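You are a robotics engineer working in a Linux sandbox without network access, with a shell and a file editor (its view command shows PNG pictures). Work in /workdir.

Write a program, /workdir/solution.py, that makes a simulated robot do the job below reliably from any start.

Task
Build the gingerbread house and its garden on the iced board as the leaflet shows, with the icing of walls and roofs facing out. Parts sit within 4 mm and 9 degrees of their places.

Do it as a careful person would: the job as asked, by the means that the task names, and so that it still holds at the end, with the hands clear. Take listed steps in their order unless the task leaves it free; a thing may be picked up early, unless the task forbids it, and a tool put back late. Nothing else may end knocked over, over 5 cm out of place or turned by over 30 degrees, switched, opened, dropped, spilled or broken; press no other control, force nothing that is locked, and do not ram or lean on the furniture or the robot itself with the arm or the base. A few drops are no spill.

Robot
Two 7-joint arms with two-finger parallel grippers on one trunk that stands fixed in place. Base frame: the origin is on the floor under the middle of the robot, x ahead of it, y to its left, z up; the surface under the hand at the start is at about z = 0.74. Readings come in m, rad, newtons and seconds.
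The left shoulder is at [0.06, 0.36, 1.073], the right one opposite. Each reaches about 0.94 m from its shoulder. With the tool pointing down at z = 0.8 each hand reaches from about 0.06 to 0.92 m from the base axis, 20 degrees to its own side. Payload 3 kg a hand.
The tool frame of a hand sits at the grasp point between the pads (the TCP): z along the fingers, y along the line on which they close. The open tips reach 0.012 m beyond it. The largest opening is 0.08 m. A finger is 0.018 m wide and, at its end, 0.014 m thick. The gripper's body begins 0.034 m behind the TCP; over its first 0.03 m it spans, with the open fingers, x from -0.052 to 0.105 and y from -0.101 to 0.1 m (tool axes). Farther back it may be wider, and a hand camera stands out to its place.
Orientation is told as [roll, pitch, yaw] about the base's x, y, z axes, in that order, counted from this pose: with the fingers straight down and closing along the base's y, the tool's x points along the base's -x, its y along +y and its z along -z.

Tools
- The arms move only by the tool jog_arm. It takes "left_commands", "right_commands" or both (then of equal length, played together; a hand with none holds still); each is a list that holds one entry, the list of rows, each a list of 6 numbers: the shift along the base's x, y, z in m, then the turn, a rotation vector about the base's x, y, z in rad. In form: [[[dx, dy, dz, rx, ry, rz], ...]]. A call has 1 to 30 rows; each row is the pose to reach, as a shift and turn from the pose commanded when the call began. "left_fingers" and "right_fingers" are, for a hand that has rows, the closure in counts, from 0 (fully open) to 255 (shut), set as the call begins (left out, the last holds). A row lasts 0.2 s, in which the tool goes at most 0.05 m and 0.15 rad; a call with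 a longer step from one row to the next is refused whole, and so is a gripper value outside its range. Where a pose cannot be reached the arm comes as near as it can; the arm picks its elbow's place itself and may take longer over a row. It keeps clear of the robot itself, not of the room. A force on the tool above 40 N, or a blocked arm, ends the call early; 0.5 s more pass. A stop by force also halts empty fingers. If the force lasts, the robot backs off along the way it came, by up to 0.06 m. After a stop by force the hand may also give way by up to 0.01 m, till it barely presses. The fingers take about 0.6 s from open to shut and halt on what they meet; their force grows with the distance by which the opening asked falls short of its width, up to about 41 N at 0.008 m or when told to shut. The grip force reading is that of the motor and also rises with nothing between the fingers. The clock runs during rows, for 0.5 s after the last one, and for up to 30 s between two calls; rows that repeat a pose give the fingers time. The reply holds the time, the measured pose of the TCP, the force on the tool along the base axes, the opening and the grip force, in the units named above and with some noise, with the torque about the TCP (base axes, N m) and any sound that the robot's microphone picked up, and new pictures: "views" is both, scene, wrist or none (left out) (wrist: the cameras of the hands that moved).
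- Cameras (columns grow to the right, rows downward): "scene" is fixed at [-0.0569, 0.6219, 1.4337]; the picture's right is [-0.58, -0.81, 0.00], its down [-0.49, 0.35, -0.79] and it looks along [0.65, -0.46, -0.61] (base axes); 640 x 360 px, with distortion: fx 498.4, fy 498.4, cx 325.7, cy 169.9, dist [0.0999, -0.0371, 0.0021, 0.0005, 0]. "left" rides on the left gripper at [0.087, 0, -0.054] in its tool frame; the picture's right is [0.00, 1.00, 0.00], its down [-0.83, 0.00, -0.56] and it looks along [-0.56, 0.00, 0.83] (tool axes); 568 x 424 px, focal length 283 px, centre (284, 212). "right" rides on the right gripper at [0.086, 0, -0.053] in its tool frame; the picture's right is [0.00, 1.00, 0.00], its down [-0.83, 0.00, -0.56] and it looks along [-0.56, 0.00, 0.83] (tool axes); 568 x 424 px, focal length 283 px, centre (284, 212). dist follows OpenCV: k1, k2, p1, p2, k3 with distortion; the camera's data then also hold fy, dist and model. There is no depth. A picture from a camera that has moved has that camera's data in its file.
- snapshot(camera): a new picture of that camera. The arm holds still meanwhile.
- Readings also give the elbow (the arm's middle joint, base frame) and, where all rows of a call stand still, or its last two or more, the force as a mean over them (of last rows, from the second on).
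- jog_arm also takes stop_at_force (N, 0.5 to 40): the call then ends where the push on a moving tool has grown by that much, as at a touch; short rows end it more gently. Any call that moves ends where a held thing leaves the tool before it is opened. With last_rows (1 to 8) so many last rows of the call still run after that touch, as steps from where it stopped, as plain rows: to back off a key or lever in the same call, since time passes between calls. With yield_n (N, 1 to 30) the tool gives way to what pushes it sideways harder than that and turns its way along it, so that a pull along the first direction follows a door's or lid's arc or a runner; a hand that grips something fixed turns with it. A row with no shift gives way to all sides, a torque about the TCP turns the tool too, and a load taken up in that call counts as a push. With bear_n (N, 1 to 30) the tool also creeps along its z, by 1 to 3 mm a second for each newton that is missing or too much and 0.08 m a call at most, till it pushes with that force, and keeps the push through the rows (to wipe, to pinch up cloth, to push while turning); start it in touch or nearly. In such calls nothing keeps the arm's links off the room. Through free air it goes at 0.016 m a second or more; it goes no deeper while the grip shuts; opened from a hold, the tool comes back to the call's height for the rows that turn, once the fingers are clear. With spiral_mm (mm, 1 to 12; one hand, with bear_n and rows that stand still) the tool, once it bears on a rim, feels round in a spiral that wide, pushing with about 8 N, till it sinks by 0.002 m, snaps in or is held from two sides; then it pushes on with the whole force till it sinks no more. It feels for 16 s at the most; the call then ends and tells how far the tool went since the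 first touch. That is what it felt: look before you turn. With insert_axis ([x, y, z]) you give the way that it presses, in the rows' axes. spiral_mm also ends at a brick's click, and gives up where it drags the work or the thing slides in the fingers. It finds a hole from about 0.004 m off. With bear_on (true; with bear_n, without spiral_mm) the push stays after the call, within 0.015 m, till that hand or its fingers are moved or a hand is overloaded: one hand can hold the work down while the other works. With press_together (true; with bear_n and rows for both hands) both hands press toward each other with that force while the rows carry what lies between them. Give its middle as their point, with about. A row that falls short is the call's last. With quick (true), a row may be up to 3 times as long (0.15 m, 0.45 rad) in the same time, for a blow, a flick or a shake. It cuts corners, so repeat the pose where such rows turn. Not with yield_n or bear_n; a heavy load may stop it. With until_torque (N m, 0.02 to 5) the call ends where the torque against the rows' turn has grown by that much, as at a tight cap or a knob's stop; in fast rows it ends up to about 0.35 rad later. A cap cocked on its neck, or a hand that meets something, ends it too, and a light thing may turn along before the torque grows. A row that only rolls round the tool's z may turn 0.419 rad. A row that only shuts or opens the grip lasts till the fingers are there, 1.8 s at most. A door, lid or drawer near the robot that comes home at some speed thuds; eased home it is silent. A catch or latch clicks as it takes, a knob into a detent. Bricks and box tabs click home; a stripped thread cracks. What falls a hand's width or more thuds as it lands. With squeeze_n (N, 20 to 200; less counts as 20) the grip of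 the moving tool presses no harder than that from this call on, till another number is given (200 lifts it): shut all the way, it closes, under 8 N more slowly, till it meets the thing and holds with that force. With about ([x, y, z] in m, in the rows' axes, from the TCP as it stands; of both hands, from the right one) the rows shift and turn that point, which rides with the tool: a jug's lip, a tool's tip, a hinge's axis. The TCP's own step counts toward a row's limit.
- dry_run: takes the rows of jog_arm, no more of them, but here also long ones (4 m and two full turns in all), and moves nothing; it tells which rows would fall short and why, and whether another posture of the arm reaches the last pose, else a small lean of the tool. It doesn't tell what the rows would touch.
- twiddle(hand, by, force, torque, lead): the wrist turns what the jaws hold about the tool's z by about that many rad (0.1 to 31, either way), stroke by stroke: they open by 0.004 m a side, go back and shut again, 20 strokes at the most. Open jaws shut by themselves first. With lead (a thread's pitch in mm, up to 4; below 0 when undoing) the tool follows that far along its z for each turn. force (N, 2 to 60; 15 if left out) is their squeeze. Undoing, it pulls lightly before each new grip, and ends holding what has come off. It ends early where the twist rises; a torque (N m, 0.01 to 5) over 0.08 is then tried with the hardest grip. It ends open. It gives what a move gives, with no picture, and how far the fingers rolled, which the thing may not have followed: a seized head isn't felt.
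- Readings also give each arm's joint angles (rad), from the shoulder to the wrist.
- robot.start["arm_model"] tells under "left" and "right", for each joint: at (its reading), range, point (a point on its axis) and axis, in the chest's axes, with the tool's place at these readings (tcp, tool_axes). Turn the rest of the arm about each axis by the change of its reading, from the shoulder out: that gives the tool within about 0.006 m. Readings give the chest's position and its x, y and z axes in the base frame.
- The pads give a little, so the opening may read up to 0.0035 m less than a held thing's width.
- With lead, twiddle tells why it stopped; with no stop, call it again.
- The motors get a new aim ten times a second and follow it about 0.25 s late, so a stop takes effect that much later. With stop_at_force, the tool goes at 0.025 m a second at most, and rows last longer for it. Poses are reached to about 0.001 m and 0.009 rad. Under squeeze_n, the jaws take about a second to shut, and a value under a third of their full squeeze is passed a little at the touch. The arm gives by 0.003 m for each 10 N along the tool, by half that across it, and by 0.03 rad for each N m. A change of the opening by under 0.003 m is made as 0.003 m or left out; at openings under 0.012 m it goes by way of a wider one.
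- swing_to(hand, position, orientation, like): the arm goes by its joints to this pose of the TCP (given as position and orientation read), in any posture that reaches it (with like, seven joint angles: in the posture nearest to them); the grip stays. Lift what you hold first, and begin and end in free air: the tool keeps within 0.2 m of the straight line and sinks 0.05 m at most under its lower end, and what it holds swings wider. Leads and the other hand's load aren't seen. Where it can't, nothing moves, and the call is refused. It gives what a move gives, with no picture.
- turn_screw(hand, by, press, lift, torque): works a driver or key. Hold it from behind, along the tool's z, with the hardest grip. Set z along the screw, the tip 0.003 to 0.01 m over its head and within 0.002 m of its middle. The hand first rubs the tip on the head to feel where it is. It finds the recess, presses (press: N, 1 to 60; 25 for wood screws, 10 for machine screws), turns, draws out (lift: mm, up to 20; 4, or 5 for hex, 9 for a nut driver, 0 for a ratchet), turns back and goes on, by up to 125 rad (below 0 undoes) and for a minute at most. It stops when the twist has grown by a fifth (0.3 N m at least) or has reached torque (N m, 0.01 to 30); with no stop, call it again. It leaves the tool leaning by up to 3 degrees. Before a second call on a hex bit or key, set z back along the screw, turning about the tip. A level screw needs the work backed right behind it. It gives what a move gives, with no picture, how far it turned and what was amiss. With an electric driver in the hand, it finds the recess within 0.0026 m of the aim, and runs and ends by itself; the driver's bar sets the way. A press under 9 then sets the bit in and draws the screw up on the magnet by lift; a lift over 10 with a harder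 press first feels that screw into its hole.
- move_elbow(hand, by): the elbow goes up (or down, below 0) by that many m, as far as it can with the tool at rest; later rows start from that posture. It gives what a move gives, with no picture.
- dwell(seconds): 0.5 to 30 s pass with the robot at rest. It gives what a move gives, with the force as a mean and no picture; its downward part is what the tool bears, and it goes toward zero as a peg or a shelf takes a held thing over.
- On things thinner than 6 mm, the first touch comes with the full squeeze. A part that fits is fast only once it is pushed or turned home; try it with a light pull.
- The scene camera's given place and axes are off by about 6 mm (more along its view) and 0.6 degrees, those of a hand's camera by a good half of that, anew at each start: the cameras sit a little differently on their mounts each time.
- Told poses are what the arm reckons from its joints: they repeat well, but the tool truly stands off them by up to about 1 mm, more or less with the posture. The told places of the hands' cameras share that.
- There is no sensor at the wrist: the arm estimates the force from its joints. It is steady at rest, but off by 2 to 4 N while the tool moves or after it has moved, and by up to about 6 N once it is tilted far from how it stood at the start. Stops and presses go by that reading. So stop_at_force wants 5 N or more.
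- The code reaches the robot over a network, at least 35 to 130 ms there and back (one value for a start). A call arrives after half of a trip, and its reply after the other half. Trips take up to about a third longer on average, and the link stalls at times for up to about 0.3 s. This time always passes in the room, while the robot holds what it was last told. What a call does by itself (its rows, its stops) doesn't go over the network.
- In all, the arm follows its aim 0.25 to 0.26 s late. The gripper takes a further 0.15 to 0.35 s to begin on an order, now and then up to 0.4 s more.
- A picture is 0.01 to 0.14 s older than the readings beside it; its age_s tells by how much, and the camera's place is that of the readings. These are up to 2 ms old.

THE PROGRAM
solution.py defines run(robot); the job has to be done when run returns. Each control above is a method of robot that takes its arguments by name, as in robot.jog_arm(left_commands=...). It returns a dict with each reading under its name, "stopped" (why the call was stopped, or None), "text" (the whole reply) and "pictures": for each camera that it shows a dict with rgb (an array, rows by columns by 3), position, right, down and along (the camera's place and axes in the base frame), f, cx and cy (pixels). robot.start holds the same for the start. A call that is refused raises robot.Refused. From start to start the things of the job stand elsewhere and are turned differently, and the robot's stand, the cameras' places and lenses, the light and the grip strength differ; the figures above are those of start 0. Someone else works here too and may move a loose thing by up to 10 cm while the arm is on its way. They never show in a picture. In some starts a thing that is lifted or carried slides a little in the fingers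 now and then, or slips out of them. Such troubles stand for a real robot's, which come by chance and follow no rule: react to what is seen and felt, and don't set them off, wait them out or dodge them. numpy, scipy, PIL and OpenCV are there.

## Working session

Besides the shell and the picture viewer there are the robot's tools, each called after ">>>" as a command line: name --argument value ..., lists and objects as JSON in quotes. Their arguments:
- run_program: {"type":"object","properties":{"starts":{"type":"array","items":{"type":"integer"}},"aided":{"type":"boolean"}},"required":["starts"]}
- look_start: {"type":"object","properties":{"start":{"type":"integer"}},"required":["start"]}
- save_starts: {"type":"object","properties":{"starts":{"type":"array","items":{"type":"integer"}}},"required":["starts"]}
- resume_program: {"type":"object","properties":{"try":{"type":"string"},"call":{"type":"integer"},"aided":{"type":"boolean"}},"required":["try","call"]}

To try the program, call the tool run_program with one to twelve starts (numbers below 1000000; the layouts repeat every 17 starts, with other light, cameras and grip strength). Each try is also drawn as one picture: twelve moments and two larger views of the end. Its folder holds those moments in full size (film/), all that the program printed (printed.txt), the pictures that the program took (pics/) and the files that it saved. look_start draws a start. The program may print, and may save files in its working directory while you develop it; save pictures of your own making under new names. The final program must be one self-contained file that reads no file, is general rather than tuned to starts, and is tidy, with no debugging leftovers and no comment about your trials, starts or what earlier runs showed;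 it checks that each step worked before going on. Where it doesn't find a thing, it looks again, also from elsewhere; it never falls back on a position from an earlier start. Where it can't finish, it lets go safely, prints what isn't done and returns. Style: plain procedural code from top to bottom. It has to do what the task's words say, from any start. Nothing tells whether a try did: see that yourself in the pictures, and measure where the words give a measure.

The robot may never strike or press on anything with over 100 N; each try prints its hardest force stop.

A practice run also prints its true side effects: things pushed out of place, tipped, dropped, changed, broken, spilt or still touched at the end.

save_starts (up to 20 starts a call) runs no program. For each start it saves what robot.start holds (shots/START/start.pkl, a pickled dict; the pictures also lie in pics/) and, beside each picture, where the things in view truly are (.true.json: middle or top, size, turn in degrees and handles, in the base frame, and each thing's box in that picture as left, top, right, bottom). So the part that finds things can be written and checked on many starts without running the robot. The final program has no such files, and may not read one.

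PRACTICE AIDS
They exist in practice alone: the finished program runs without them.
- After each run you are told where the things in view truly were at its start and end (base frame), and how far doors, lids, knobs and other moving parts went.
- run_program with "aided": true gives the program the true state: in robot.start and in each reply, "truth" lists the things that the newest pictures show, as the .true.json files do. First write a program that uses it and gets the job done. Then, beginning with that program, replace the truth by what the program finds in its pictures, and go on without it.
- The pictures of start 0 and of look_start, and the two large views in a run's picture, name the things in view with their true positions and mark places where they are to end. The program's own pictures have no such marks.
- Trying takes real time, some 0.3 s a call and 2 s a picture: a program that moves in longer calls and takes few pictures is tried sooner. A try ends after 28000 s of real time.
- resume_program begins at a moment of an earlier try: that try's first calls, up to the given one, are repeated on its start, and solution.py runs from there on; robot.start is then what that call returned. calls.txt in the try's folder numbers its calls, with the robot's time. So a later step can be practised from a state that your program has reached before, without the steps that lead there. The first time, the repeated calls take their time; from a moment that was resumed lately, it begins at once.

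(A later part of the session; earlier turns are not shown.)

View /workdir/runs/014_start0/film.png

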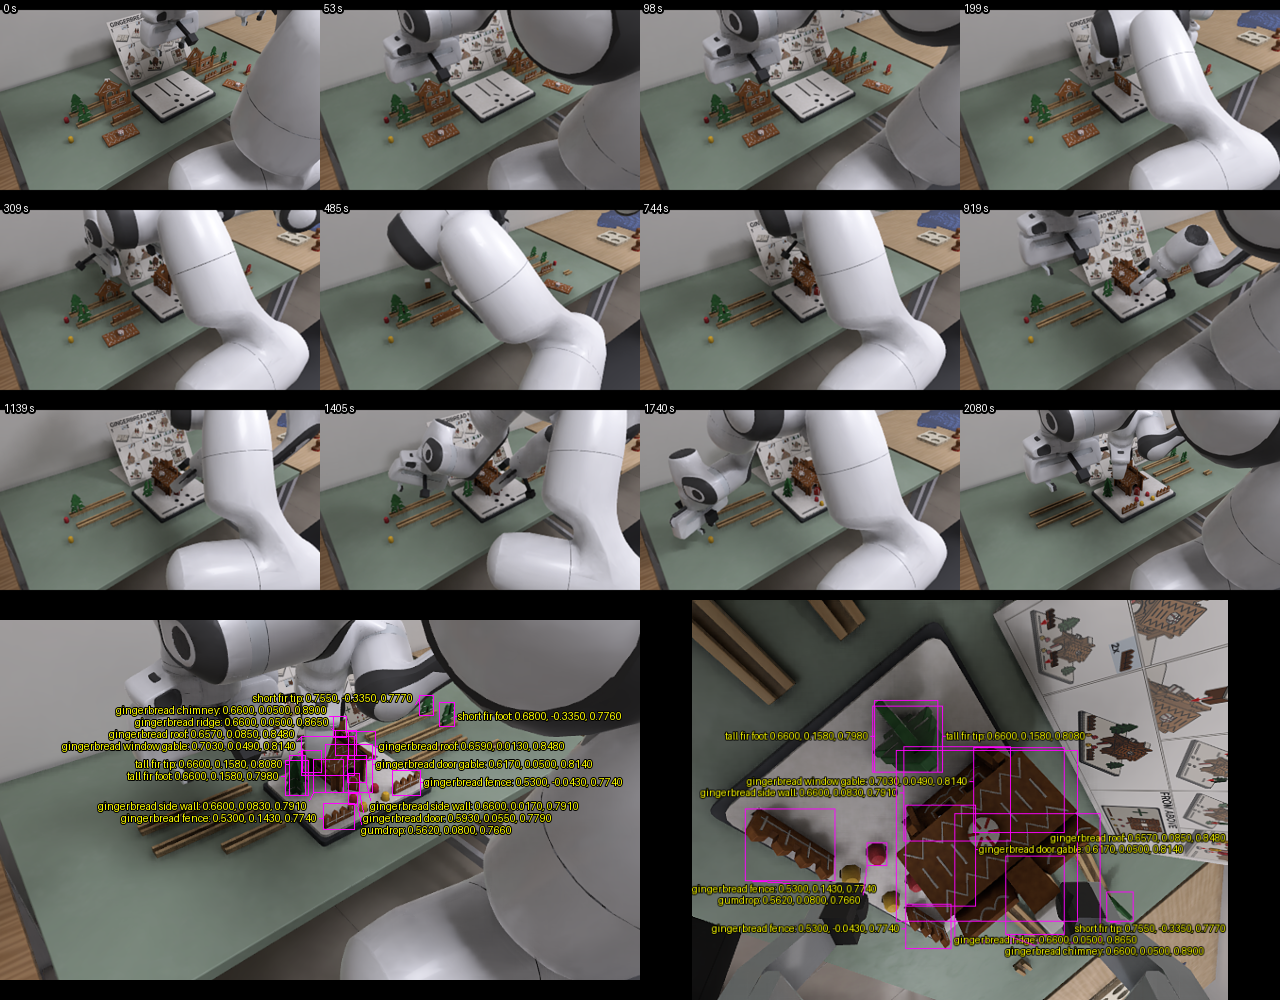

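```bash
cd /workdir && ls && wc -l src/*.py && cat src/a_geometry.py src/b_kit.py
```

```text
bak
build.py
cfg.py
dev.py
e1.py
e2.py
ed.py
found0.pkl
found14.pkl
found3.pkl
found7.pkl
found9.pkl
geo.py
lg.sh
lib0.py
lint.py
m1.py
m2.py
m3.py
m4.py
o1
o1.txt
o2
o2.txt
pics
runs
shots
solution.py
src
start0
t1.py
t10.py
t11.py
t12.py
t2.py
t20.py
t21.pkl
t21.py
t22.py
t23.py
t24.py
t25.py
t3.py
t4.py
t5.py
t6.py
t7.py
t8.py
t9.py
t_cal.py
t_col.py
tail_log.py
tail_survey.py
tt.py
   269 src/a_geometry.py
   159 src/b_kit.py
   208 src/c_vision.py
   335 src/d_arm.py
   199 src/e_board.py
   264 src/f_search.py
   275 src/g_plan.py
   139 src/h_track.py
   224 src/i_work.py
   131 src/z_main.py
  2203 total
"""Builds the gingerbread house and its garden with two arms and their hand cameras.

The program keeps a model of the table top: every part is a set of prisms with a pose. Poses come from
fitting the parts' outlines to the pictures. Grips and paths are chosen in that model, for reach and
clearance, and every move of a part is checked in new pictures. A part that has fallen is looked for,
taken up as it lies and, where needed, passed from hand to hand.

Lengths are in metres, but the tables of shapes are in millimetres. A pose is a 4 x 4 matrix.
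"""
from types import SimpleNamespace

import cv2
import numpy as np
from scipy.spatial.transform import Rotation

MM = 0.001
DEG = np.pi / 180
HANDS = ("left", "right")
OTHER = {"left": "right", "right": "left"}
SIDE = {"left": 1, "right": -1}
UP = np.array([0.0, 0.0, 1.0])


class Trouble(Exception):
    """A step did not go as planned."""


def among(thing, things):
    return any(thing is each for each in things)


# ---------------------------------------------------------------------------------------------------
# Poses
# ---------------------------------------------------------------------------------------------------

def frame(rotation=None, position=(0, 0, 0)):
    pose = np.eye(4)
    if rotation is not None:
        pose[:3, :3] = rotation
    pose[:3, 3] = position
    return pose


def shift(x=0.0, y=0.0, z=0.0):
    return frame(None, (x, y, z))


def turn(x=0.0, y=0.0, z=0.0):
    """The pose that turns by this rotation vector."""
    return frame(Rotation.from_rotvec([x, y, z]).as_matrix())


def inverse(pose):
    out = np.zeros_like(pose)
    out[..., :3, :3] = np.swapaxes(pose[..., :3, :3], -1, -2)
    out[..., :3, 3] = -np.einsum("...ji,...j->...i", pose[..., :3, :3], pose[..., :3, 3])
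    out[..., 3, 3] = 1
    return out


def carry(pose, points):
    """Points given in the frame of the pose, in the frame that the pose is given in."""
    return points @ pose[:3, :3].T + pose[:3, 3]


def unit(vectors):
    return vectors / np.maximum(np.linalg.norm(vectors, axis=-1, keepdims=True), 1e-12)


def shifted(poses, offset):
    """The poses, moved by an offset in the frame that they are given in."""
    out = np.array(poses)
    out[..., :3, 3] += offset
    return out


def rotation_vector(pose):
    return Rotation.from_matrix(pose[..., :3, :3]).as_rotvec()


def heading_of(pose):
    return np.arctan2(pose[1, 0], pose[0, 0])


def from_twist(twist):
    return frame(Rotation.from_rotvec(twist[3:]).as_matrix(), twist[:3])


def to_twist(pose):
    return np.r_[pose[:3, 3], rotation_vector(pose)]


def gap_between(a, b):
    """Distance and angle between two poses."""
    return np.linalg.norm(a[:3, 3] - b[:3, 3]), np.linalg.norm(rotation_vector(inverse(a) @ b))


# ---------------------------------------------------------------------------------------------------
# Solids and shapes
# ---------------------------------------------------------------------------------------------------

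GRID = 0.25 * MM
LYING = turn(x=90 * DEG)          # places a prism so that its y runs upward


def rectangle(x0, x1, z0, z1):
    return [(x0, z0), (x1, z0), (x1, z1), (x0, z1)]


def polygon(radius, corners, x=0.0, z=0.0):
    angles = (np.arange(corners) + 0.5) * 2 * np.pi / corners
    return list(zip(x + radius * np.cos(angles), z + radius * np.sin(angles)))


def mirrored(half):
    """A whole outline from its right half."""
    return half + [(-x, z) for x, z in half[::-1] if x != 0]


def prism(rings, y0, y1, colour="", place=np.eye(4), taper=1.0):
    """An outline in x and z (further rings are holes), drawn out from y0 to y1, where it is scaled by taper."""
    rings = [np.array(ring, float) * MM for ring in rings]
    for i, ring in enumerate(rings):
        following = np.roll(ring, -1, 0)
        if (np.sum(ring[:, 0] * following[:, 1] - ring[:, 1] * following[:, 0]) > 0) != (i == 0):
            rings[i] = ring[::-1]
    low, high = rings[0].min(0), rings[0].max(0)
    cell = max(GRID, (high - low).max() / 1200)
    corner = low - 16 * cell
    size = np.ceil((high - low) / cell).astype(int) + 33
    filled = np.zeros(size[::-1], np.uint8)
    cv2.fillPoly(filled, [np.round((ring - corner) / cell * 16).astype(np.int32) for ring in rings], 1, shift=4)
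    field = cv2.distanceTransform(1 - filled, cv2.DIST_L2, 5) - cv2.distanceTransform(filled, cv2.DIST_L2, 5)
    return dict(rings=rings, place=place, taper=taper, colour=colour, corner=corner, cell=cell,
                field=(field + filled) * cell,
                low=np.array([low[0], y0 * MM, low[1]]), high=np.array([high[0], y1 * MM, high[1]]))


def block(x0, x1, y0, y1, z0, z1, colour=""):
    return prism([rectangle(x0, x1, z0, z1)], y0, y1, colour)


def outline_distance(solid, points):
    """Signed distance of points in the prism's own frame from its outline, in x and z."""
    along = np.clip((points[..., 1] - solid["low"][1]) / (solid["high"][1] - solid["low"][1]), 0, 1)
    scale = 1 + (solid["taper"] - 1) * along
    cells = (points[..., ::2] / scale[..., None] - solid["corner"]) / solid["cell"]
    inside = np.clip(cells, 0, np.array(solid["field"].shape[::-1]) - 1)
    index = np.rint(inside).astype(int)
    beyond = np.hypot(cells[..., 0] - inside[..., 0], cells[..., 1] - inside[..., 1]) * solid["cell"]
    return (solid["field"][index[..., 1], index[..., 0]] + beyond) * scale


def distance_from(shape, pose, points):
    """Signed distance of points from a shape at a pose."""
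    nearest = np.full(points.shape[:-1], np.inf)
    for solid in shape["solids"]:
        local = carry(inverse(pose @ solid["place"]), points)
        flat = outline_distance(solid, local)
        deep = np.maximum(solid["low"][1] - local[..., 1], local[..., 1] - solid["high"][1])
        nearest = np.minimum(nearest, np.minimum(np.maximum(flat, deep), 0)
                             + np.hypot(np.maximum(flat, 0), np.maximum(deep, 0)))
    return nearest


def hides(shape, pose, eye, points, short=0.0):
    """Which points the shape hides from the eye. The last stretch of each ray, short long, is left out."""
    hidden = np.zeros(len(points), bool)
    for solid in shape["solids"]:
        to_local = inverse(pose @ solid["place"])
        start = carry(to_local, eye)
        rays = carry(to_local, points) - start
        rays[np.abs(rays) < 1e-9] = 1e-9
        a, b = (solid["low"] - start) / rays, (solid["high"] - start) / rays
        enter = np.maximum(np.minimum(a, b).max(1), 0)
        leave = np.minimum(np.maximum(a, b).min(1), 1 - short / np.linalg.norm(rays, axis=1))
        through = np.flatnonzero((enter < leave) & ~hidden)
        if len(through):
            steps = enter[through, None] + (leave - enter)[through, None] * np.linspace(0.01, 0.99, 28)
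            probes = start + rays[through, None] * steps[..., None]
            hidden[through] = (outline_distance(solid, probes) < -0.1 * MM).any(1)
    return hidden


def prism_edges(solid, spacing):
    """Points along a prism's edges, each with the edge's direction and the normals of its two faces."""
    rows = []
    axis = np.array([0.0, 1.0, 0.0])
    for ring in solid["rings"]:
        near = np.c_[ring[:, 0], np.full(len(ring), solid["low"][1]), ring[:, 1]]
        far = np.c_[ring[:, 0] * solid["taper"], np.full(len(ring), solid["high"][1]), ring[:, 1] * solid["taper"]]
        normals = unit(np.cross(far - near, np.roll(near, -1, 0) - near))
        for i in range(len(ring)):
            j = (i + 1) % len(ring)
            for a, b, other in ((near[i], near[j], -axis), (far[i], far[j], axis), (near[i], far[i], normals[i - 1])):
                count = max(1, round(np.linalg.norm(b - a) / spacing))
                points = a + (b - a) * ((np.arange(count) + 0.5) / count)[:, None]
                rest = np.r_[unit(b - a), normals[i], other, np.linalg.norm(b - a) / count]
                rows.append(np.c_[points, np.tile(rest, (count, 1))])
    rows = np.vstack(rows)
    rotation = solid["place"][:3, :3].T
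    return np.c_[carry(solid["place"], rows[:, :3]), rows[:, 3:6] @ rotation, rows[:, 6:9] @ rotation,
                 rows[:, 9:12] @ rotation, rows[:, 12]]


def prism_faces(solid):
    """A prism's faces, each as its rings of corners, its normal and its colour."""
    def lifted(ring, far):
        y, scale = (solid["high"][1], solid["taper"]) if far else (solid["low"][1], 1)
        return carry(solid["place"], np.c_[ring[:, 0] * scale, np.full(len(ring), y), ring[:, 1] * scale])

    axis = solid["place"][:3, 1]
    faces = [([lifted(ring, far) for ring in solid["rings"]], axis if far else -axis) for far in (False, True)]
    for ring in solid["rings"]:
        near, far = lifted(ring, False), lifted(ring, True)
        for i in range(len(ring)):
            quad = np.array([near[i - 1], far[i - 1], far[i], near[i]])
            faces.append(([quad], unit(np.cross(quad[1] - quad[0], quad[3] - quad[0]))))
    return [(rings, normal, solid["colour"]) for rings, normal in faces]


def face_points(face, spacing):
    """An even spread of points on a face, each with the face's normal and the area that it stands for."""
    rings, normal, _ = face
    across = unit(rings[0][1] - rings[0][0])
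    axes = np.array([across, np.cross(normal, across)])
    flat = [((ring - rings[0][0]) @ axes.T).astype(np.float32) for ring in rings]
    low, size = flat[0].min(0), np.ptp(flat[0], axis=0)
    counts = np.maximum(np.rint(size / spacing), 1)
    grid = np.stack(np.meshgrid(*[(np.arange(n) + 0.5) / n for n in counts]), -1).reshape(-1, 2) * size + low
    grid = grid[[sum(cv2.pointPolygonTest(ring, tuple(point), False) >= 0 for ring in flat) == 1 for point in grid]]
    return np.c_[rings[0][0] + grid @ axes, np.tile(np.r_[normal, np.prod(size / counts)], (len(grid), 1))]


def make_shape(solids, spacing=1.3 * MM, **extra):
    """A shape: its solids and faces, points on the edges and faces for fitting, and its skin for clearance."""
    edges = [prism_edges(solid, spacing) for solid in solids]
    faces = [face for solid in solids for face in prism_faces(solid)]
    spread = [face_points(face, 4 * spacing) for face in faces]
    corners = np.unique(np.vstack([rings[0] for rings, _, _ in faces]).round(6), axis=0)
    skin = np.vstack([corners, np.vstack(edges)[::3, :3], np.vstack(spread)[:, :3]])
    box = np.array([corners.min(0), corners.max(0)])
    return dict(solids=solids, faces=faces, corners=corners, skin=skin, box=box, middle=box.mean(0),
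                radius=np.linalg.norm(corners - box.mean(0), axis=1).max(), edges=np.vstack(edges),
                edge_colours=np.repeat([solid["colour"] for solid in solids], [len(rows) for rows in edges]),
                surface=np.vstack(spread),
                surface_colours=np.repeat([face[2] for face in faces], [len(rows) for rows in spread]), **extra)


def is_round(shape):
    return len(shape["twins"]) > 2


def box_faces(box):
    """The faces of a box that is given by its lowest and highest corner."""
    faces = []
    for axis in range(3):
        for side in (0, 1):
            picks = np.roll([[side, 0, 0], [side, 0, 1], [side, 1, 1], [side, 1, 0]], axis, 1)
            faces.append(([box[picks, [0, 1, 2]]], np.eye(3)[axis] * (2 * side - 1), ""))
    return faces


def box_distance(boxes, points):
    """Signed distance of each point from the nearest of the boxes."""
    beyond = np.maximum(boxes[:, 0] - points[:, None], points[:, None] - boxes[:, 1])
    return (np.linalg.norm(np.maximum(beyond, 0), axis=2) + np.minimum(beyond.max(2), 0)).min(1)


# ---------------------------------------------------------------------------------------------------
# The kit. A plate's frame lies in the middle of its lower edge: x along it, z up, the icing toward -y.
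# The board's frame lies in the middle of its iced top: x toward the house, y toward the tall fir.
# ---------------------------------------------------------------------------------------------------

BOARD_HEIGHT = 22 * MM
SLOT_DEPTH = 8 * MM
HOUSE_X = 40
ABOUT_FACE = turn(z=np.pi)
DOOR_SLOT = shift(-27.1 * MM, 5 * MM) @ turn(z=35 * DEG)


def board_shape():
    def ring(points):
        return [(x, -y) for x, y in points]

    rounded = [(sx * (98 + 12 * np.cos(a)), sy * (133 + 12 * np.sin(a)))
               for sx, sy in ((1, 1), (-1, 1), (-1, -1), (1, -1))
               for a in np.linspace(0, np.pi / 2, 5)[::sx * sy]]
    door = carry(DOOR_SLOT, np.array([(x, y, 0) for x, y in rectangle(-13.5, 13.5, -4, 4)]) * MM)[:, :2] / MM
    holes = [ring(door)]
    for s in (1, -1):
        holes += [ring(rectangle(HOUSE_X - 59, HOUSE_X + 59, s * 29, s * 37)),
                  ring(rectangle(HOUSE_X - 4, HOUSE_X + 4, s * 92, s * 124)),
                  ring(rectangle(-94, -86, s * 55, s * 131)),
                  polygon(10.6, 8, -58, s * 30), polygon(10.6, 8, -92, s * 30)]
    return make_shape([prism([rounded] + holes, -8, 0, "white", LYING), block(-116, 116, -151, 151, -22, -8)], 2 * MM)


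def across(*points):
    """Pinches from the left edge to the right edge at these points (x, z) of the right edge."""
    return [((-x, 0, z), (x, 0, z)) for x, z in points]


def both_sides(*pinches):
    """Pinches in a plate's plane, each from a point (x, z) to another, and their mirror images."""
    return list({((s * x0, 0, z0), (s * x1, 0, z1)) for x0, z0, x1, z1 in pinches for s in (1, -1)})


def plate(half, pinches, colour="brown", holes=(), twins=()):
    """A plate. Pinches are pairs of points on its rim for the fingers, and twins are poses that serve as well."""
    return make_shape([prism([mirrored(half)] + list(holes), -3, 3, colour)], colour=colour, plate=True,
                      pinches=sorted(pinches), twins=[np.eye(4), *twins])


def arch(radius, z):
    return [(radius * np.sin(a), z + radius * np.cos(a)) for a in np.linspace(0, np.pi / 2, 5)]


def notch(x, z, depth):
    """An 8 mm notch at x in an edge at height z, with its bevelled mouth, walked toward +x."""
    mouth = z + 1.5 * np.sign(depth)
    return [(x - 5.5, z), (x - 4, mouth), (x - 4, z + depth), (x + 4, z + depth), (x + 4, mouth), (x + 5.5, z)]


def gable(foot, holes=(), pinches=()):
    upper = [(47, 0), (47, 41.5), (63.5, 57.8), (59.2, 62.1), (57.2, 61.8), (50.2, 57.3), (4.5, 103), (4, 101),
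             (4, 93), (0, 93)]
    return plate(foot + notch(33, 0, 33.5) + upper, both_sides((45.5, -1.5, 59.2, 62.1), *pinches), holes=holes)


def fir_tip(tiers, top, cut):
    return plate([(0, cut)] + notch(0, 0, cut)[3:] + [(15, 0)] + tiers + [top, (0, top[1])],
                 across(*tiers[1::2]), "green", twins=[ABOUT_FACE])


def fir_foot(tiers, prong, cut):
    raised = [(x, z + 8) for x, z in tiers]
    return plate([(0, 0), (15, 0)] + raised + [prong] + notch(0, prong[1], cut - prong[1])[:2:-1] + [(0, cut)],
                 across((15, 8), *raised[1::2]), "green", twins=[ABOUT_FACE])


def gumdrop(colour):
    return make_shape([prism([polygon(8.6, 20)], 0, 18, colour, LYING), prism([polygon(8.6, 20)], 18, 24.4, colour, LYING, 0.63)],
                      colour=colour, plate=False, pinches=across((8.6, 8), (8.6, 14)),
                      twins=[turn(z=angle * DEG) for angle in range(0, 360, 18)])


def roof():
    knob = [((11 * np.cos(a), -10, 31 + 11 * np.sin(a)), (-11 * np.cos(a), -10, 31 - 11 * np.sin(a)))
            for a in np.arange(0, 180, 30) * DEG]
    return make_shape([block(-62.5, 62.5, -3, 3, 0, 62, "brown"), prism([polygon(11, 20, 0, 31)], -17, -3, "white")],
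                      colour="brown", plate=False, pinches=knob + both_sides((0, 0, 0, 62), (25, 0, 25, 62)),
                      twins=[np.eye(4), shift(z=62 * MM) @ turn(y=np.pi)])


def chimney():
    body = prism([mirrored([(0, 9)] + notch(0, 0, 9)[3:] + [(13, 0), (13, 36), (0, 36)])], -11, 11, "brown")
    pinches = across((13, 10), (13, 22), (13.6, 32)) + [((0, -y, z), (0, y, z)) for y, z in ((11, 16), (11, 24), (11.6, 32))]
    return make_shape([body, block(-13.6, 13.6, -11.6, 11.6, 36, 39.7, "white")], colour="brown", plate=False,
                      pinches=pinches + [((0, 0, 0), (0, 0, 39.7))], twins=[np.eye(4), ABOUT_FACE])


def rack_shape(x0, x1):
    rails = [block(x0, x1, -10, -4, 0, 12, "brown"), block(x0, x1, 4, 10, 0, 12, "brown")]
    return make_shape(rails + [block(x0, x1, -4, 4, 0, 4, "brown")], 2 * MM)


TALL_TIERS = [(15, 14.5), (29, 14.5), (16, 38.5), (24, 38.5), (13, 62.5), (18.5, 62.5)]
SHORT_TIERS = [(15, 10.5), (25, 10.5), (14, 28), (20.7, 28), (11.5, 44.5), (16, 44.5)]
BOARD = board_shape()
LEAFLET = make_shape([block(-210, 210, 0, 3, 0, 297, "any")], 3 * MM)
LEAFLET_LEAN = turn(z=-90 * DEG) @ turn(x=-30 * DEG)
LEAFLET_BOUND = shift(0.13, 0, -BOARD_HEIGHT) @ LEAFLET_LEAN    # the leaflet stands no nearer to the board than this
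UNSEEN_HEIGHT = 0.11                                            # nothing else on the table is taller than this
SHAPES = {
    "side wall": plate([(0, 0), (58, 0), (58, 74)] + notch(43, 74, -33.5)[::-1] + [(0, 74)],
                       both_sides((0, 0, 0, 74), (14, 0, 14, 74), (28, 0, 28, 74), (52, 0, 52, 74)),
                       holes=[rectangle(8, 26, 32, 52.5), rectangle(-26, -8, 32, 52.5)]),
    "door gable": gable(arch(13, 30) + [(13, 0)], pinches=[(13, 18, 47, 18), (13, 8, 47, 8)]),
    "window gable": gable([(0, 0)], [polygon(10.3, 12, 0, 60)]),
    "door": plate([(0, 0), (12.5, 0)] + arch(12.5, 37.2)[::-1],
                  across((12.5, 10), (12.5, 20), (12.5, 32)) + both_sides((0, 0, 0, 49.7)), "red", twins=[ABOUT_FACE]),
    "roof": roof(),
    "ridge": plate([(0, 0)] + notch(43, 0, 8) + [(60, 0), (60, 38), (14.5, 38), (12.5, 33), (0, 33)],
                   both_sides((0, 0, 0, 33), (25, 0, 25, 38), (52, 0, 52, 38)), twins=[ABOUT_FACE]),
    "chimney": chimney(),
    "tall fir foot": fir_foot(TALL_TIERS, (8.5, 87), 43.5),
    "short fir foot": fir_foot(SHORT_TIERS, (8.5, 65), 33),
    "tall fir tip": fir_tip(TALL_TIERS, (2, 92), 37),
    "short fir tip": fir_tip(SHORT_TIERS, (2, 66), 26),
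    "red gumdrop": gumdrop("red"),
    "yellow gumdrop": gumdrop("yellow"),
    "fence": plate([(0, 0), (37, 0), (37, 33), (30, 40), (23, 33), (23, 24), (17, 24), (17, 33), (10, 40), (3, 33),
                    (3, 24), (0, 24)], both_sides((10, 0, 10, 40), (30, 0, 30, 40)) + across((37, 12), (37, 24)),
                   twins=[ABOUT_FACE]),
}


def step(name, kind, place, heading, rise, rests_on=(), lean=0):
    """A step of the leaflet: a part's place on the board, and from how high it has to come straight down."""
    pose = shift(*np.array(place) * MM) @ turn(z=heading * DEG) @ turn(x=lean * DEG)
    return dict(name=name, kind=kind, pose=pose, rise=rise * MM, rests_on=rests_on)


WALLS, GABLES = ("left wall", "right wall"), ("front gable", "rear gable")
STEPS = [
    step("left wall", "side wall", (HOUSE_X, 33, -8), 180, 8),
    step("right wall", "side wall", (HOUSE_X, -33, -8), 0, 8),
    step("rear gable", "window gable", (HOUSE_X + 43, 0, 0), 90, 66, WALLS),
    step("front gable", "door gable", (HOUSE_X - 43, 0, 0), -90, 66, WALLS),
    step("door", "door", (-27.1, 5, -8), 35, 8),
    step("left roof", "roof", (HOUSE_X, 52, 59.8), 180, 8, GABLES, -45),
    step("right roof", "roof", (HOUSE_X, -52, 59.8), 0, 8, GABLES, -45),
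    step("ridge", "ridge", (HOUSE_X, 0, 85), 0, 21, GABLES),
    step("chimney", "chimney", (HOUSE_X, 0, 109), 90, 14, ("ridge",)),
    step("tall fir foot", "tall fir foot", (HOUSE_X, 108, -8), -90, 8),
    step("short fir foot", "short fir foot", (HOUSE_X, -108, -8), -90, 8),
    step("tall fir tip", "tall fir tip", (HOUSE_X, 108, 0), 0, 79, ("tall fir foot",)),
    step("short fir tip", "short fir tip", (HOUSE_X, -108, 0), 0, 57, ("short fir foot",)),
    step("left red gumdrop", "red gumdrop", (-58, 30, -8), 0, 8),
    step("right red gumdrop", "red gumdrop", (-58, -30, -8), 0, 8),
    step("left yellow gumdrop", "yellow gumdrop", (-92, 30, -8), 0, 8),
    step("right yellow gumdrop", "yellow gumdrop", (-92, -30, -8), 0, 8),
    step("left fence", "fence", (-90, 93, -8), -90, 8),
    step("right fence", "fence", (-90, -93, -8), -90, 8),
]
```

```bash
cd /workdir && cat src/c_vision.py
```

```text
# ---------------------------------------------------------------------------------------------------
# Pictures
# ---------------------------------------------------------------------------------------------------

COLOURS = ["", "any", "white", "brown", "green", "red", "yellow"]


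def project(view, points):
    local = carry(inverse(view["camera"]), points)
    return local[..., :2] / np.maximum(local[..., 2:], 5 * MM) * view["f"] + view["centre"]


def sample(image, pixels):
    """The image at these pixels, an array with two leading axes."""
    return cv2.remap(image, np.ascontiguousarray(pixels, np.float32), None, cv2.INTER_LINEAR,
                     borderMode=cv2.BORDER_REPLICATE)


def step_up(values, low, high):
    return np.clip((values - low) / (high - low), 0, 1)


def colour_maps(image):
    """For each colour of the kit, how much each pixel of a white-balanced picture looks like it (0 to 1)."""
    smooth = cv2.GaussianBlur(image, (0, 0), 0.7)
    red, green, blue = [np.log(smooth[..., k] + 4) for k in range(3)]
    warm, yellow = red - green, green - blue
    maps = dict(
        white=step_up(-np.hypot(warm, yellow), -0.17, -0.09) * step_up(smooth[..., 1], 45, 75),
        brown=step_up(warm - 0.25 * yellow, 0.17, 0.27) * step_up(yellow - 0.5 * warm, -0.1, 0.0)
        * step_up(-yellow + 1.5 * warm, -0.35, -0.2),
        green=step_up(-warm + 0.3 * yellow, 0.28, 0.45),
        red=step_up(warm, 0.35, 0.55) * step_up(0.5 * warm - yellow, 0.0, 0.15),
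        yellow=step_up(yellow - 1.5 * warm, 0.15, 0.35) * step_up(yellow, 0.45, 0.6) * step_up(warm, -0.1, 0.05))
    return {name: values.astype(np.float32) for name, values in maps.items()}


def make_view(picture, balance=(1, 1, 1)):
    """A picture, white-balanced, with its colour maps and with its camera at the told place."""
    image = picture["rgb"]
    centre = np.array([picture["cx"], picture["cy"]])
    if "dist" in picture:
        lens = np.array([[picture["f"], 0, centre[0]], [0, picture["fy"], centre[1]], [0, 0, 1]])
        image = cv2.undistort(image, lens, np.array(picture["dist"], float))
    image = image.astype(np.float32) * np.array(balance, np.float32)
    axes = Rotation.from_matrix(np.c_[picture["right"], picture["down"], picture["along"]]).as_matrix()
    told = frame(axes, picture["position"])
    return dict(picture=picture, image=image, maps=colour_maps(image), size=np.array(image.shape[1::-1]),
                told=told, camera=told, f=picture["f"], centre=centre)


def cut_at_lens(ring):
    """The piece of a polygon, given in a camera's frame, that lies ahead of the camera."""
    ahead = ring[:, 2] - 5 * MM
    kept = []
    for i in range(len(ring)):
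        if ahead[i - 1] * ahead[i] < 0:
            kept.append(ring[i - 1] + (ring[i] - ring[i - 1]) * ahead[i - 1] / (ahead[i - 1] - ahead[i]))
        if ahead[i] >= 0:
            kept.append(ring[i])
    return np.array(kept).reshape(-1, 3)


def with_known(view, things):
    """The view with a drawing of what is known to be in it: for each pixel, the depth and the colour."""
    depth = np.full(view["size"][::-1], 9, np.float32)
    known = np.zeros(depth.shape, np.uint8)
    for faces, pose in things:
        to_camera = inverse(view["camera"]) @ pose
        eye = inverse(to_camera)[:3, 3]
        for rings, normal, colour in faces:
            offset = normal @ (rings[0][0] - eye)
            if offset > -1e-5:
                continue
            rings = [carry(to_camera, ring) for ring in rings]
            rings = [ring if ring[:, 2].min() > 5 * MM else cut_at_lens(ring) for ring in rings]
            if not len(rings[0]):
                continue
            rings = [ring[:, :2] / ring[:, 2:] * view["f"] + view["centre"] for ring in rings if len(ring)]
            low = np.maximum(rings[0].min(0), 0).astype(int)
            high = np.minimum(rings[0].max(0) + 2, view["size"]).astype(int)
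            if (high <= low).any():
                continue
            mask = np.zeros((high - low)[::-1], np.uint8)
            cv2.fillPoly(mask, [np.rint((ring - low) * 8).astype(np.int32) for ring in rings], 1, shift=3)
            facing = to_camera[:3, :3] @ normal / offset
            us, vs = [(np.arange(low[k], high[k]) - view["centre"][k]) / view["f"] for k in (0, 1)]
            here = 1 / np.maximum(facing[0] * us + facing[1] * vs[:, None] + facing[2], 0.1)
            patch = np.s_[low[1]:high[1], low[0]:high[0]]
            nearer = (mask > 0) & (here < depth[patch])
            depth[patch][nearer], known[patch][nearer] = here[nearer], COLOURS.index(colour)
    return dict(view, depth=cv2.erode(depth, np.ones((3, 3), np.uint8)), known=known, gains={})


def pixel_index(view, points):
    """Row and column of each point's pixel, and whether it is in the picture with nothing known before it."""
    local = (points - view["camera"][:3, 3].astype(points.dtype)) @ view["camera"][:3, :3].astype(points.dtype)
    scale = view["f"] / np.maximum(local[..., 2], 5 * MM)
    columns, rows = [(local[..., k] * scale + float(view["centre"][k] + 0.5)).astype(np.int32) for k in (0, 1)]
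    inside = (columns > 2) & (columns < view["size"][0] - 3) & (rows > 2) & (rows < view["size"][1] - 3)
    index = rows * inside, columns * inside
    return index, inside & (local[..., 2] > 0.02) & (local[..., 2] < view["depth"][index] + 4 * MM)


def explained(view, colour):
    """The pixels where a known thing accounts for this colour."""
    mask = np.isin(view["known"], [COLOURS.index(colour), COLOURS.index("any")])
    return cv2.dilate(mask.astype(np.uint8), np.ones((5, 5), np.uint8))


def visible_edges(shape, pose, view, creases=False):
    """The points of the shape's edges that stand out in the view, in the shape's frame."""
    eye = view["camera"][:3, 3]
    edges = shape["edges"]
    to_eye = carry(inverse(pose), eye) - edges[:, :3]
    facing = [np.sum(unit(to_eye) * edges[:, k:k + 3], 1) for k in (6, 9)]
    outline = (facing[0] > 0) != (facing[1] > 0)
    sharp = (np.minimum(*facing) > 0.12) & (np.sum(edges[:, 6:9] * edges[:, 9:12], 1) < 0.75)
    points = carry(pose, edges[:, :3])
    wanted = edges[:, 2] > -1e-6 if shape is BOARD else outline | (sharp & creases)
    keep = np.flatnonzero(wanted & pixel_index(view, points)[1])
    edges, outline, points, colours = edges[keep], outline[keep], points[keep], shape["edge_colours"][keep]
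    if shape is BOARD:
        return dict(rows=edges, outline=outline | True, colours=colours, telling=outline | True)
    outward = unit(np.cross(edges[:, 3:6], to_eye[keep]))
    outward *= np.sign(np.sum(outward * (edges[:, 6:9] + edges[:, 9:12]), 1) + 1e-9)[:, None]
    outward = outward @ pose[:3, :3].T
    beyond = points + 1.5 * outward * np.linalg.norm(to_eye[keep], axis=1, keepdims=True) / view["f"]
    clear = ~hides(shape, pose, eye, points + 0.3 * MM * outward * outline[:, None], 0.8 * MM)
    outline &= ~hides(shape, pose, eye, eye + 3 * (beyond - eye))
    clear &= outline | creases
    behind = np.array(COLOURS)[view["known"][pixel_index(view, beyond)[0]]]
    return dict(rows=edges[clear], outline=outline[clear], colours=colours[clear],
                telling=(outline & (behind != colours))[clear])


def match_edges(edges, pose, view, reach):
    """Looks across each edge point for the edge in the picture, up to reach pixels away.

    Gives the points, how their pixel moves across the edge per metre, the pixels still to go, their
    weights in a fit, and how clearly each edge was seen."""
    rows = edges["rows"]
    points = carry(pose, rows[:, :3])
    if not len(rows):
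        return points, points, *np.zeros((3, 0))
    pixels = project(view, points)
    along = project(view, carry(pose, rows[:, :3] + rows[:, 3:6] * rows[:, 12:])) - pixels
    length = np.linalg.norm(along, axis=1)
    along = unit(along)
    across = along[:, ::-1] * [1, -1]
    outward = project(view, carry(pose, rows[:, :3] + 0.2 * MM * (rows[:, 6:9] + rows[:, 9:12]))) - pixels
    across *= np.sign(np.sum(across * outward, 1) + 1e-9)[:, None]
    offsets = np.arange(-reach - 2, reach + 2.01, 0.5)
    line = pixels[:, None] + across[:, None] * offsets[:, None]
    profile = sum(sample(view["image"], line + k * along[:, None]) for k in (-0.8, 0, 0.8)) / 3
    slope = np.linalg.norm(profile[:, 5:-3] - profile[:, 3:-5], axis=2)
    level = np.linalg.norm(profile[:, 4:-4], axis=2) + 40
    own = np.zeros(line.shape[:2], np.float32)
    for colour in set(edges["colours"]):
        own[edges["colours"] == colour] = sample(view["maps"][colour], line[edges["colours"] == colour])
    inside, outside = own[:, :-8], own[:, 8:]
    likely = np.where(edges["outline"][:, None], (0.05 + inside) * (1.15 - outside), 0.5 * inside * outside)
    peak = (slope[:, 1:-1] >= slope[:, :-2]) & (slope[:, 1:-1] > slope[:, 2:])
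    score = (np.minimum(slope / level, 0.2) * likely * np.exp(-(offsets[4:-4] / reach) ** 2))[:, 1:-1] * peak
    best = score.argmax(1) + 1
    index = np.arange(len(rows))
    before, at, after = [slope[index, best + k] for k in (-1, 0, 1)]
    found = offsets[4:-4][best] + 0.25 * np.clip((before - after) / np.minimum(before - 2 * at + after, -1e-6), -1, 1)
    strength = step_up(at / level[index, best], 0.02, 0.08) * np.minimum(likely[index, best] * 1.5, 1)
    strength *= peak[index, best - 1]
    local = carry(inverse(view["camera"]), points)
    gradient = np.c_[across, -np.sum(across * local[:, :2], 1) / local[:, 2]] * view["f"] / local[:, 2:]
    return points, gradient @ view["camera"][:3, :3].T, found, strength * np.minimum(length / 2, 1), strength


def motion_effect(points, gradient, about):
    """How the pixels move across their edges for a small shift and turn given in the frame about."""
    return np.c_[gradient @ about[:3, :3], np.cross(points - about[:3, 3], gradient) @ about[:3, :3]]


def robust_solve(effect, misses, weights, offset, spread, width):
    """The step that best removes the misses (pixels) while offset + step stays within its spread."""
    step = np.zeros(len(offset))
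    for _ in range(4):
        trust = weights / (1 + ((misses - effect @ step) / width) ** 2) ** 2
        normal = effect.T @ (effect * trust[:, None]) + np.diag(spread ** -2.0)
        step = np.linalg.solve(normal, effect.T @ (trust * misses) - offset / spread ** 2)
    return step


def fit_pose(shape, pose, views, spread, reaches, about=None, creases=False):
    """Moves a shape till its edges lie on those in the views.

    The pose stays near its first value by spread: shifts and turns in the frame about, or the shape's middle.
    Gives the pose, the share of its edges that was found, and how many of their points were in sight."""
    about = pose @ shift(*shape["middle"]) if about is None else about
    held, twist = inverse(about) @ pose, np.zeros(6)
    for count, reach in enumerate(reaches):
        if count % 2 == 0:
            edges = [visible_edges(shape, pose, view, creases) for view in views]
        matches = [(*match_edges(seen, pose, view, reach), seen["telling"]) for seen, view in zip(edges, views)]
        points, gradient, misses, weights, strength, telling = [np.concatenate(column) for column in zip(*matches)]
        effect = motion_effect(points, gradient, shifted(about, about[:3, :3] @ twist[:3]))
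        step = robust_solve(effect, misses, weights, twist, spread, max(reach / 3, 0.7))
        twist += step
        pose = about @ from_twist(twist) @ held
    found = (strength > 0.35) & (np.abs(misses - effect @ step) < 1.2)
    return pose, (found & telling).sum() / (telling.sum() + 5), telling.sum()
```

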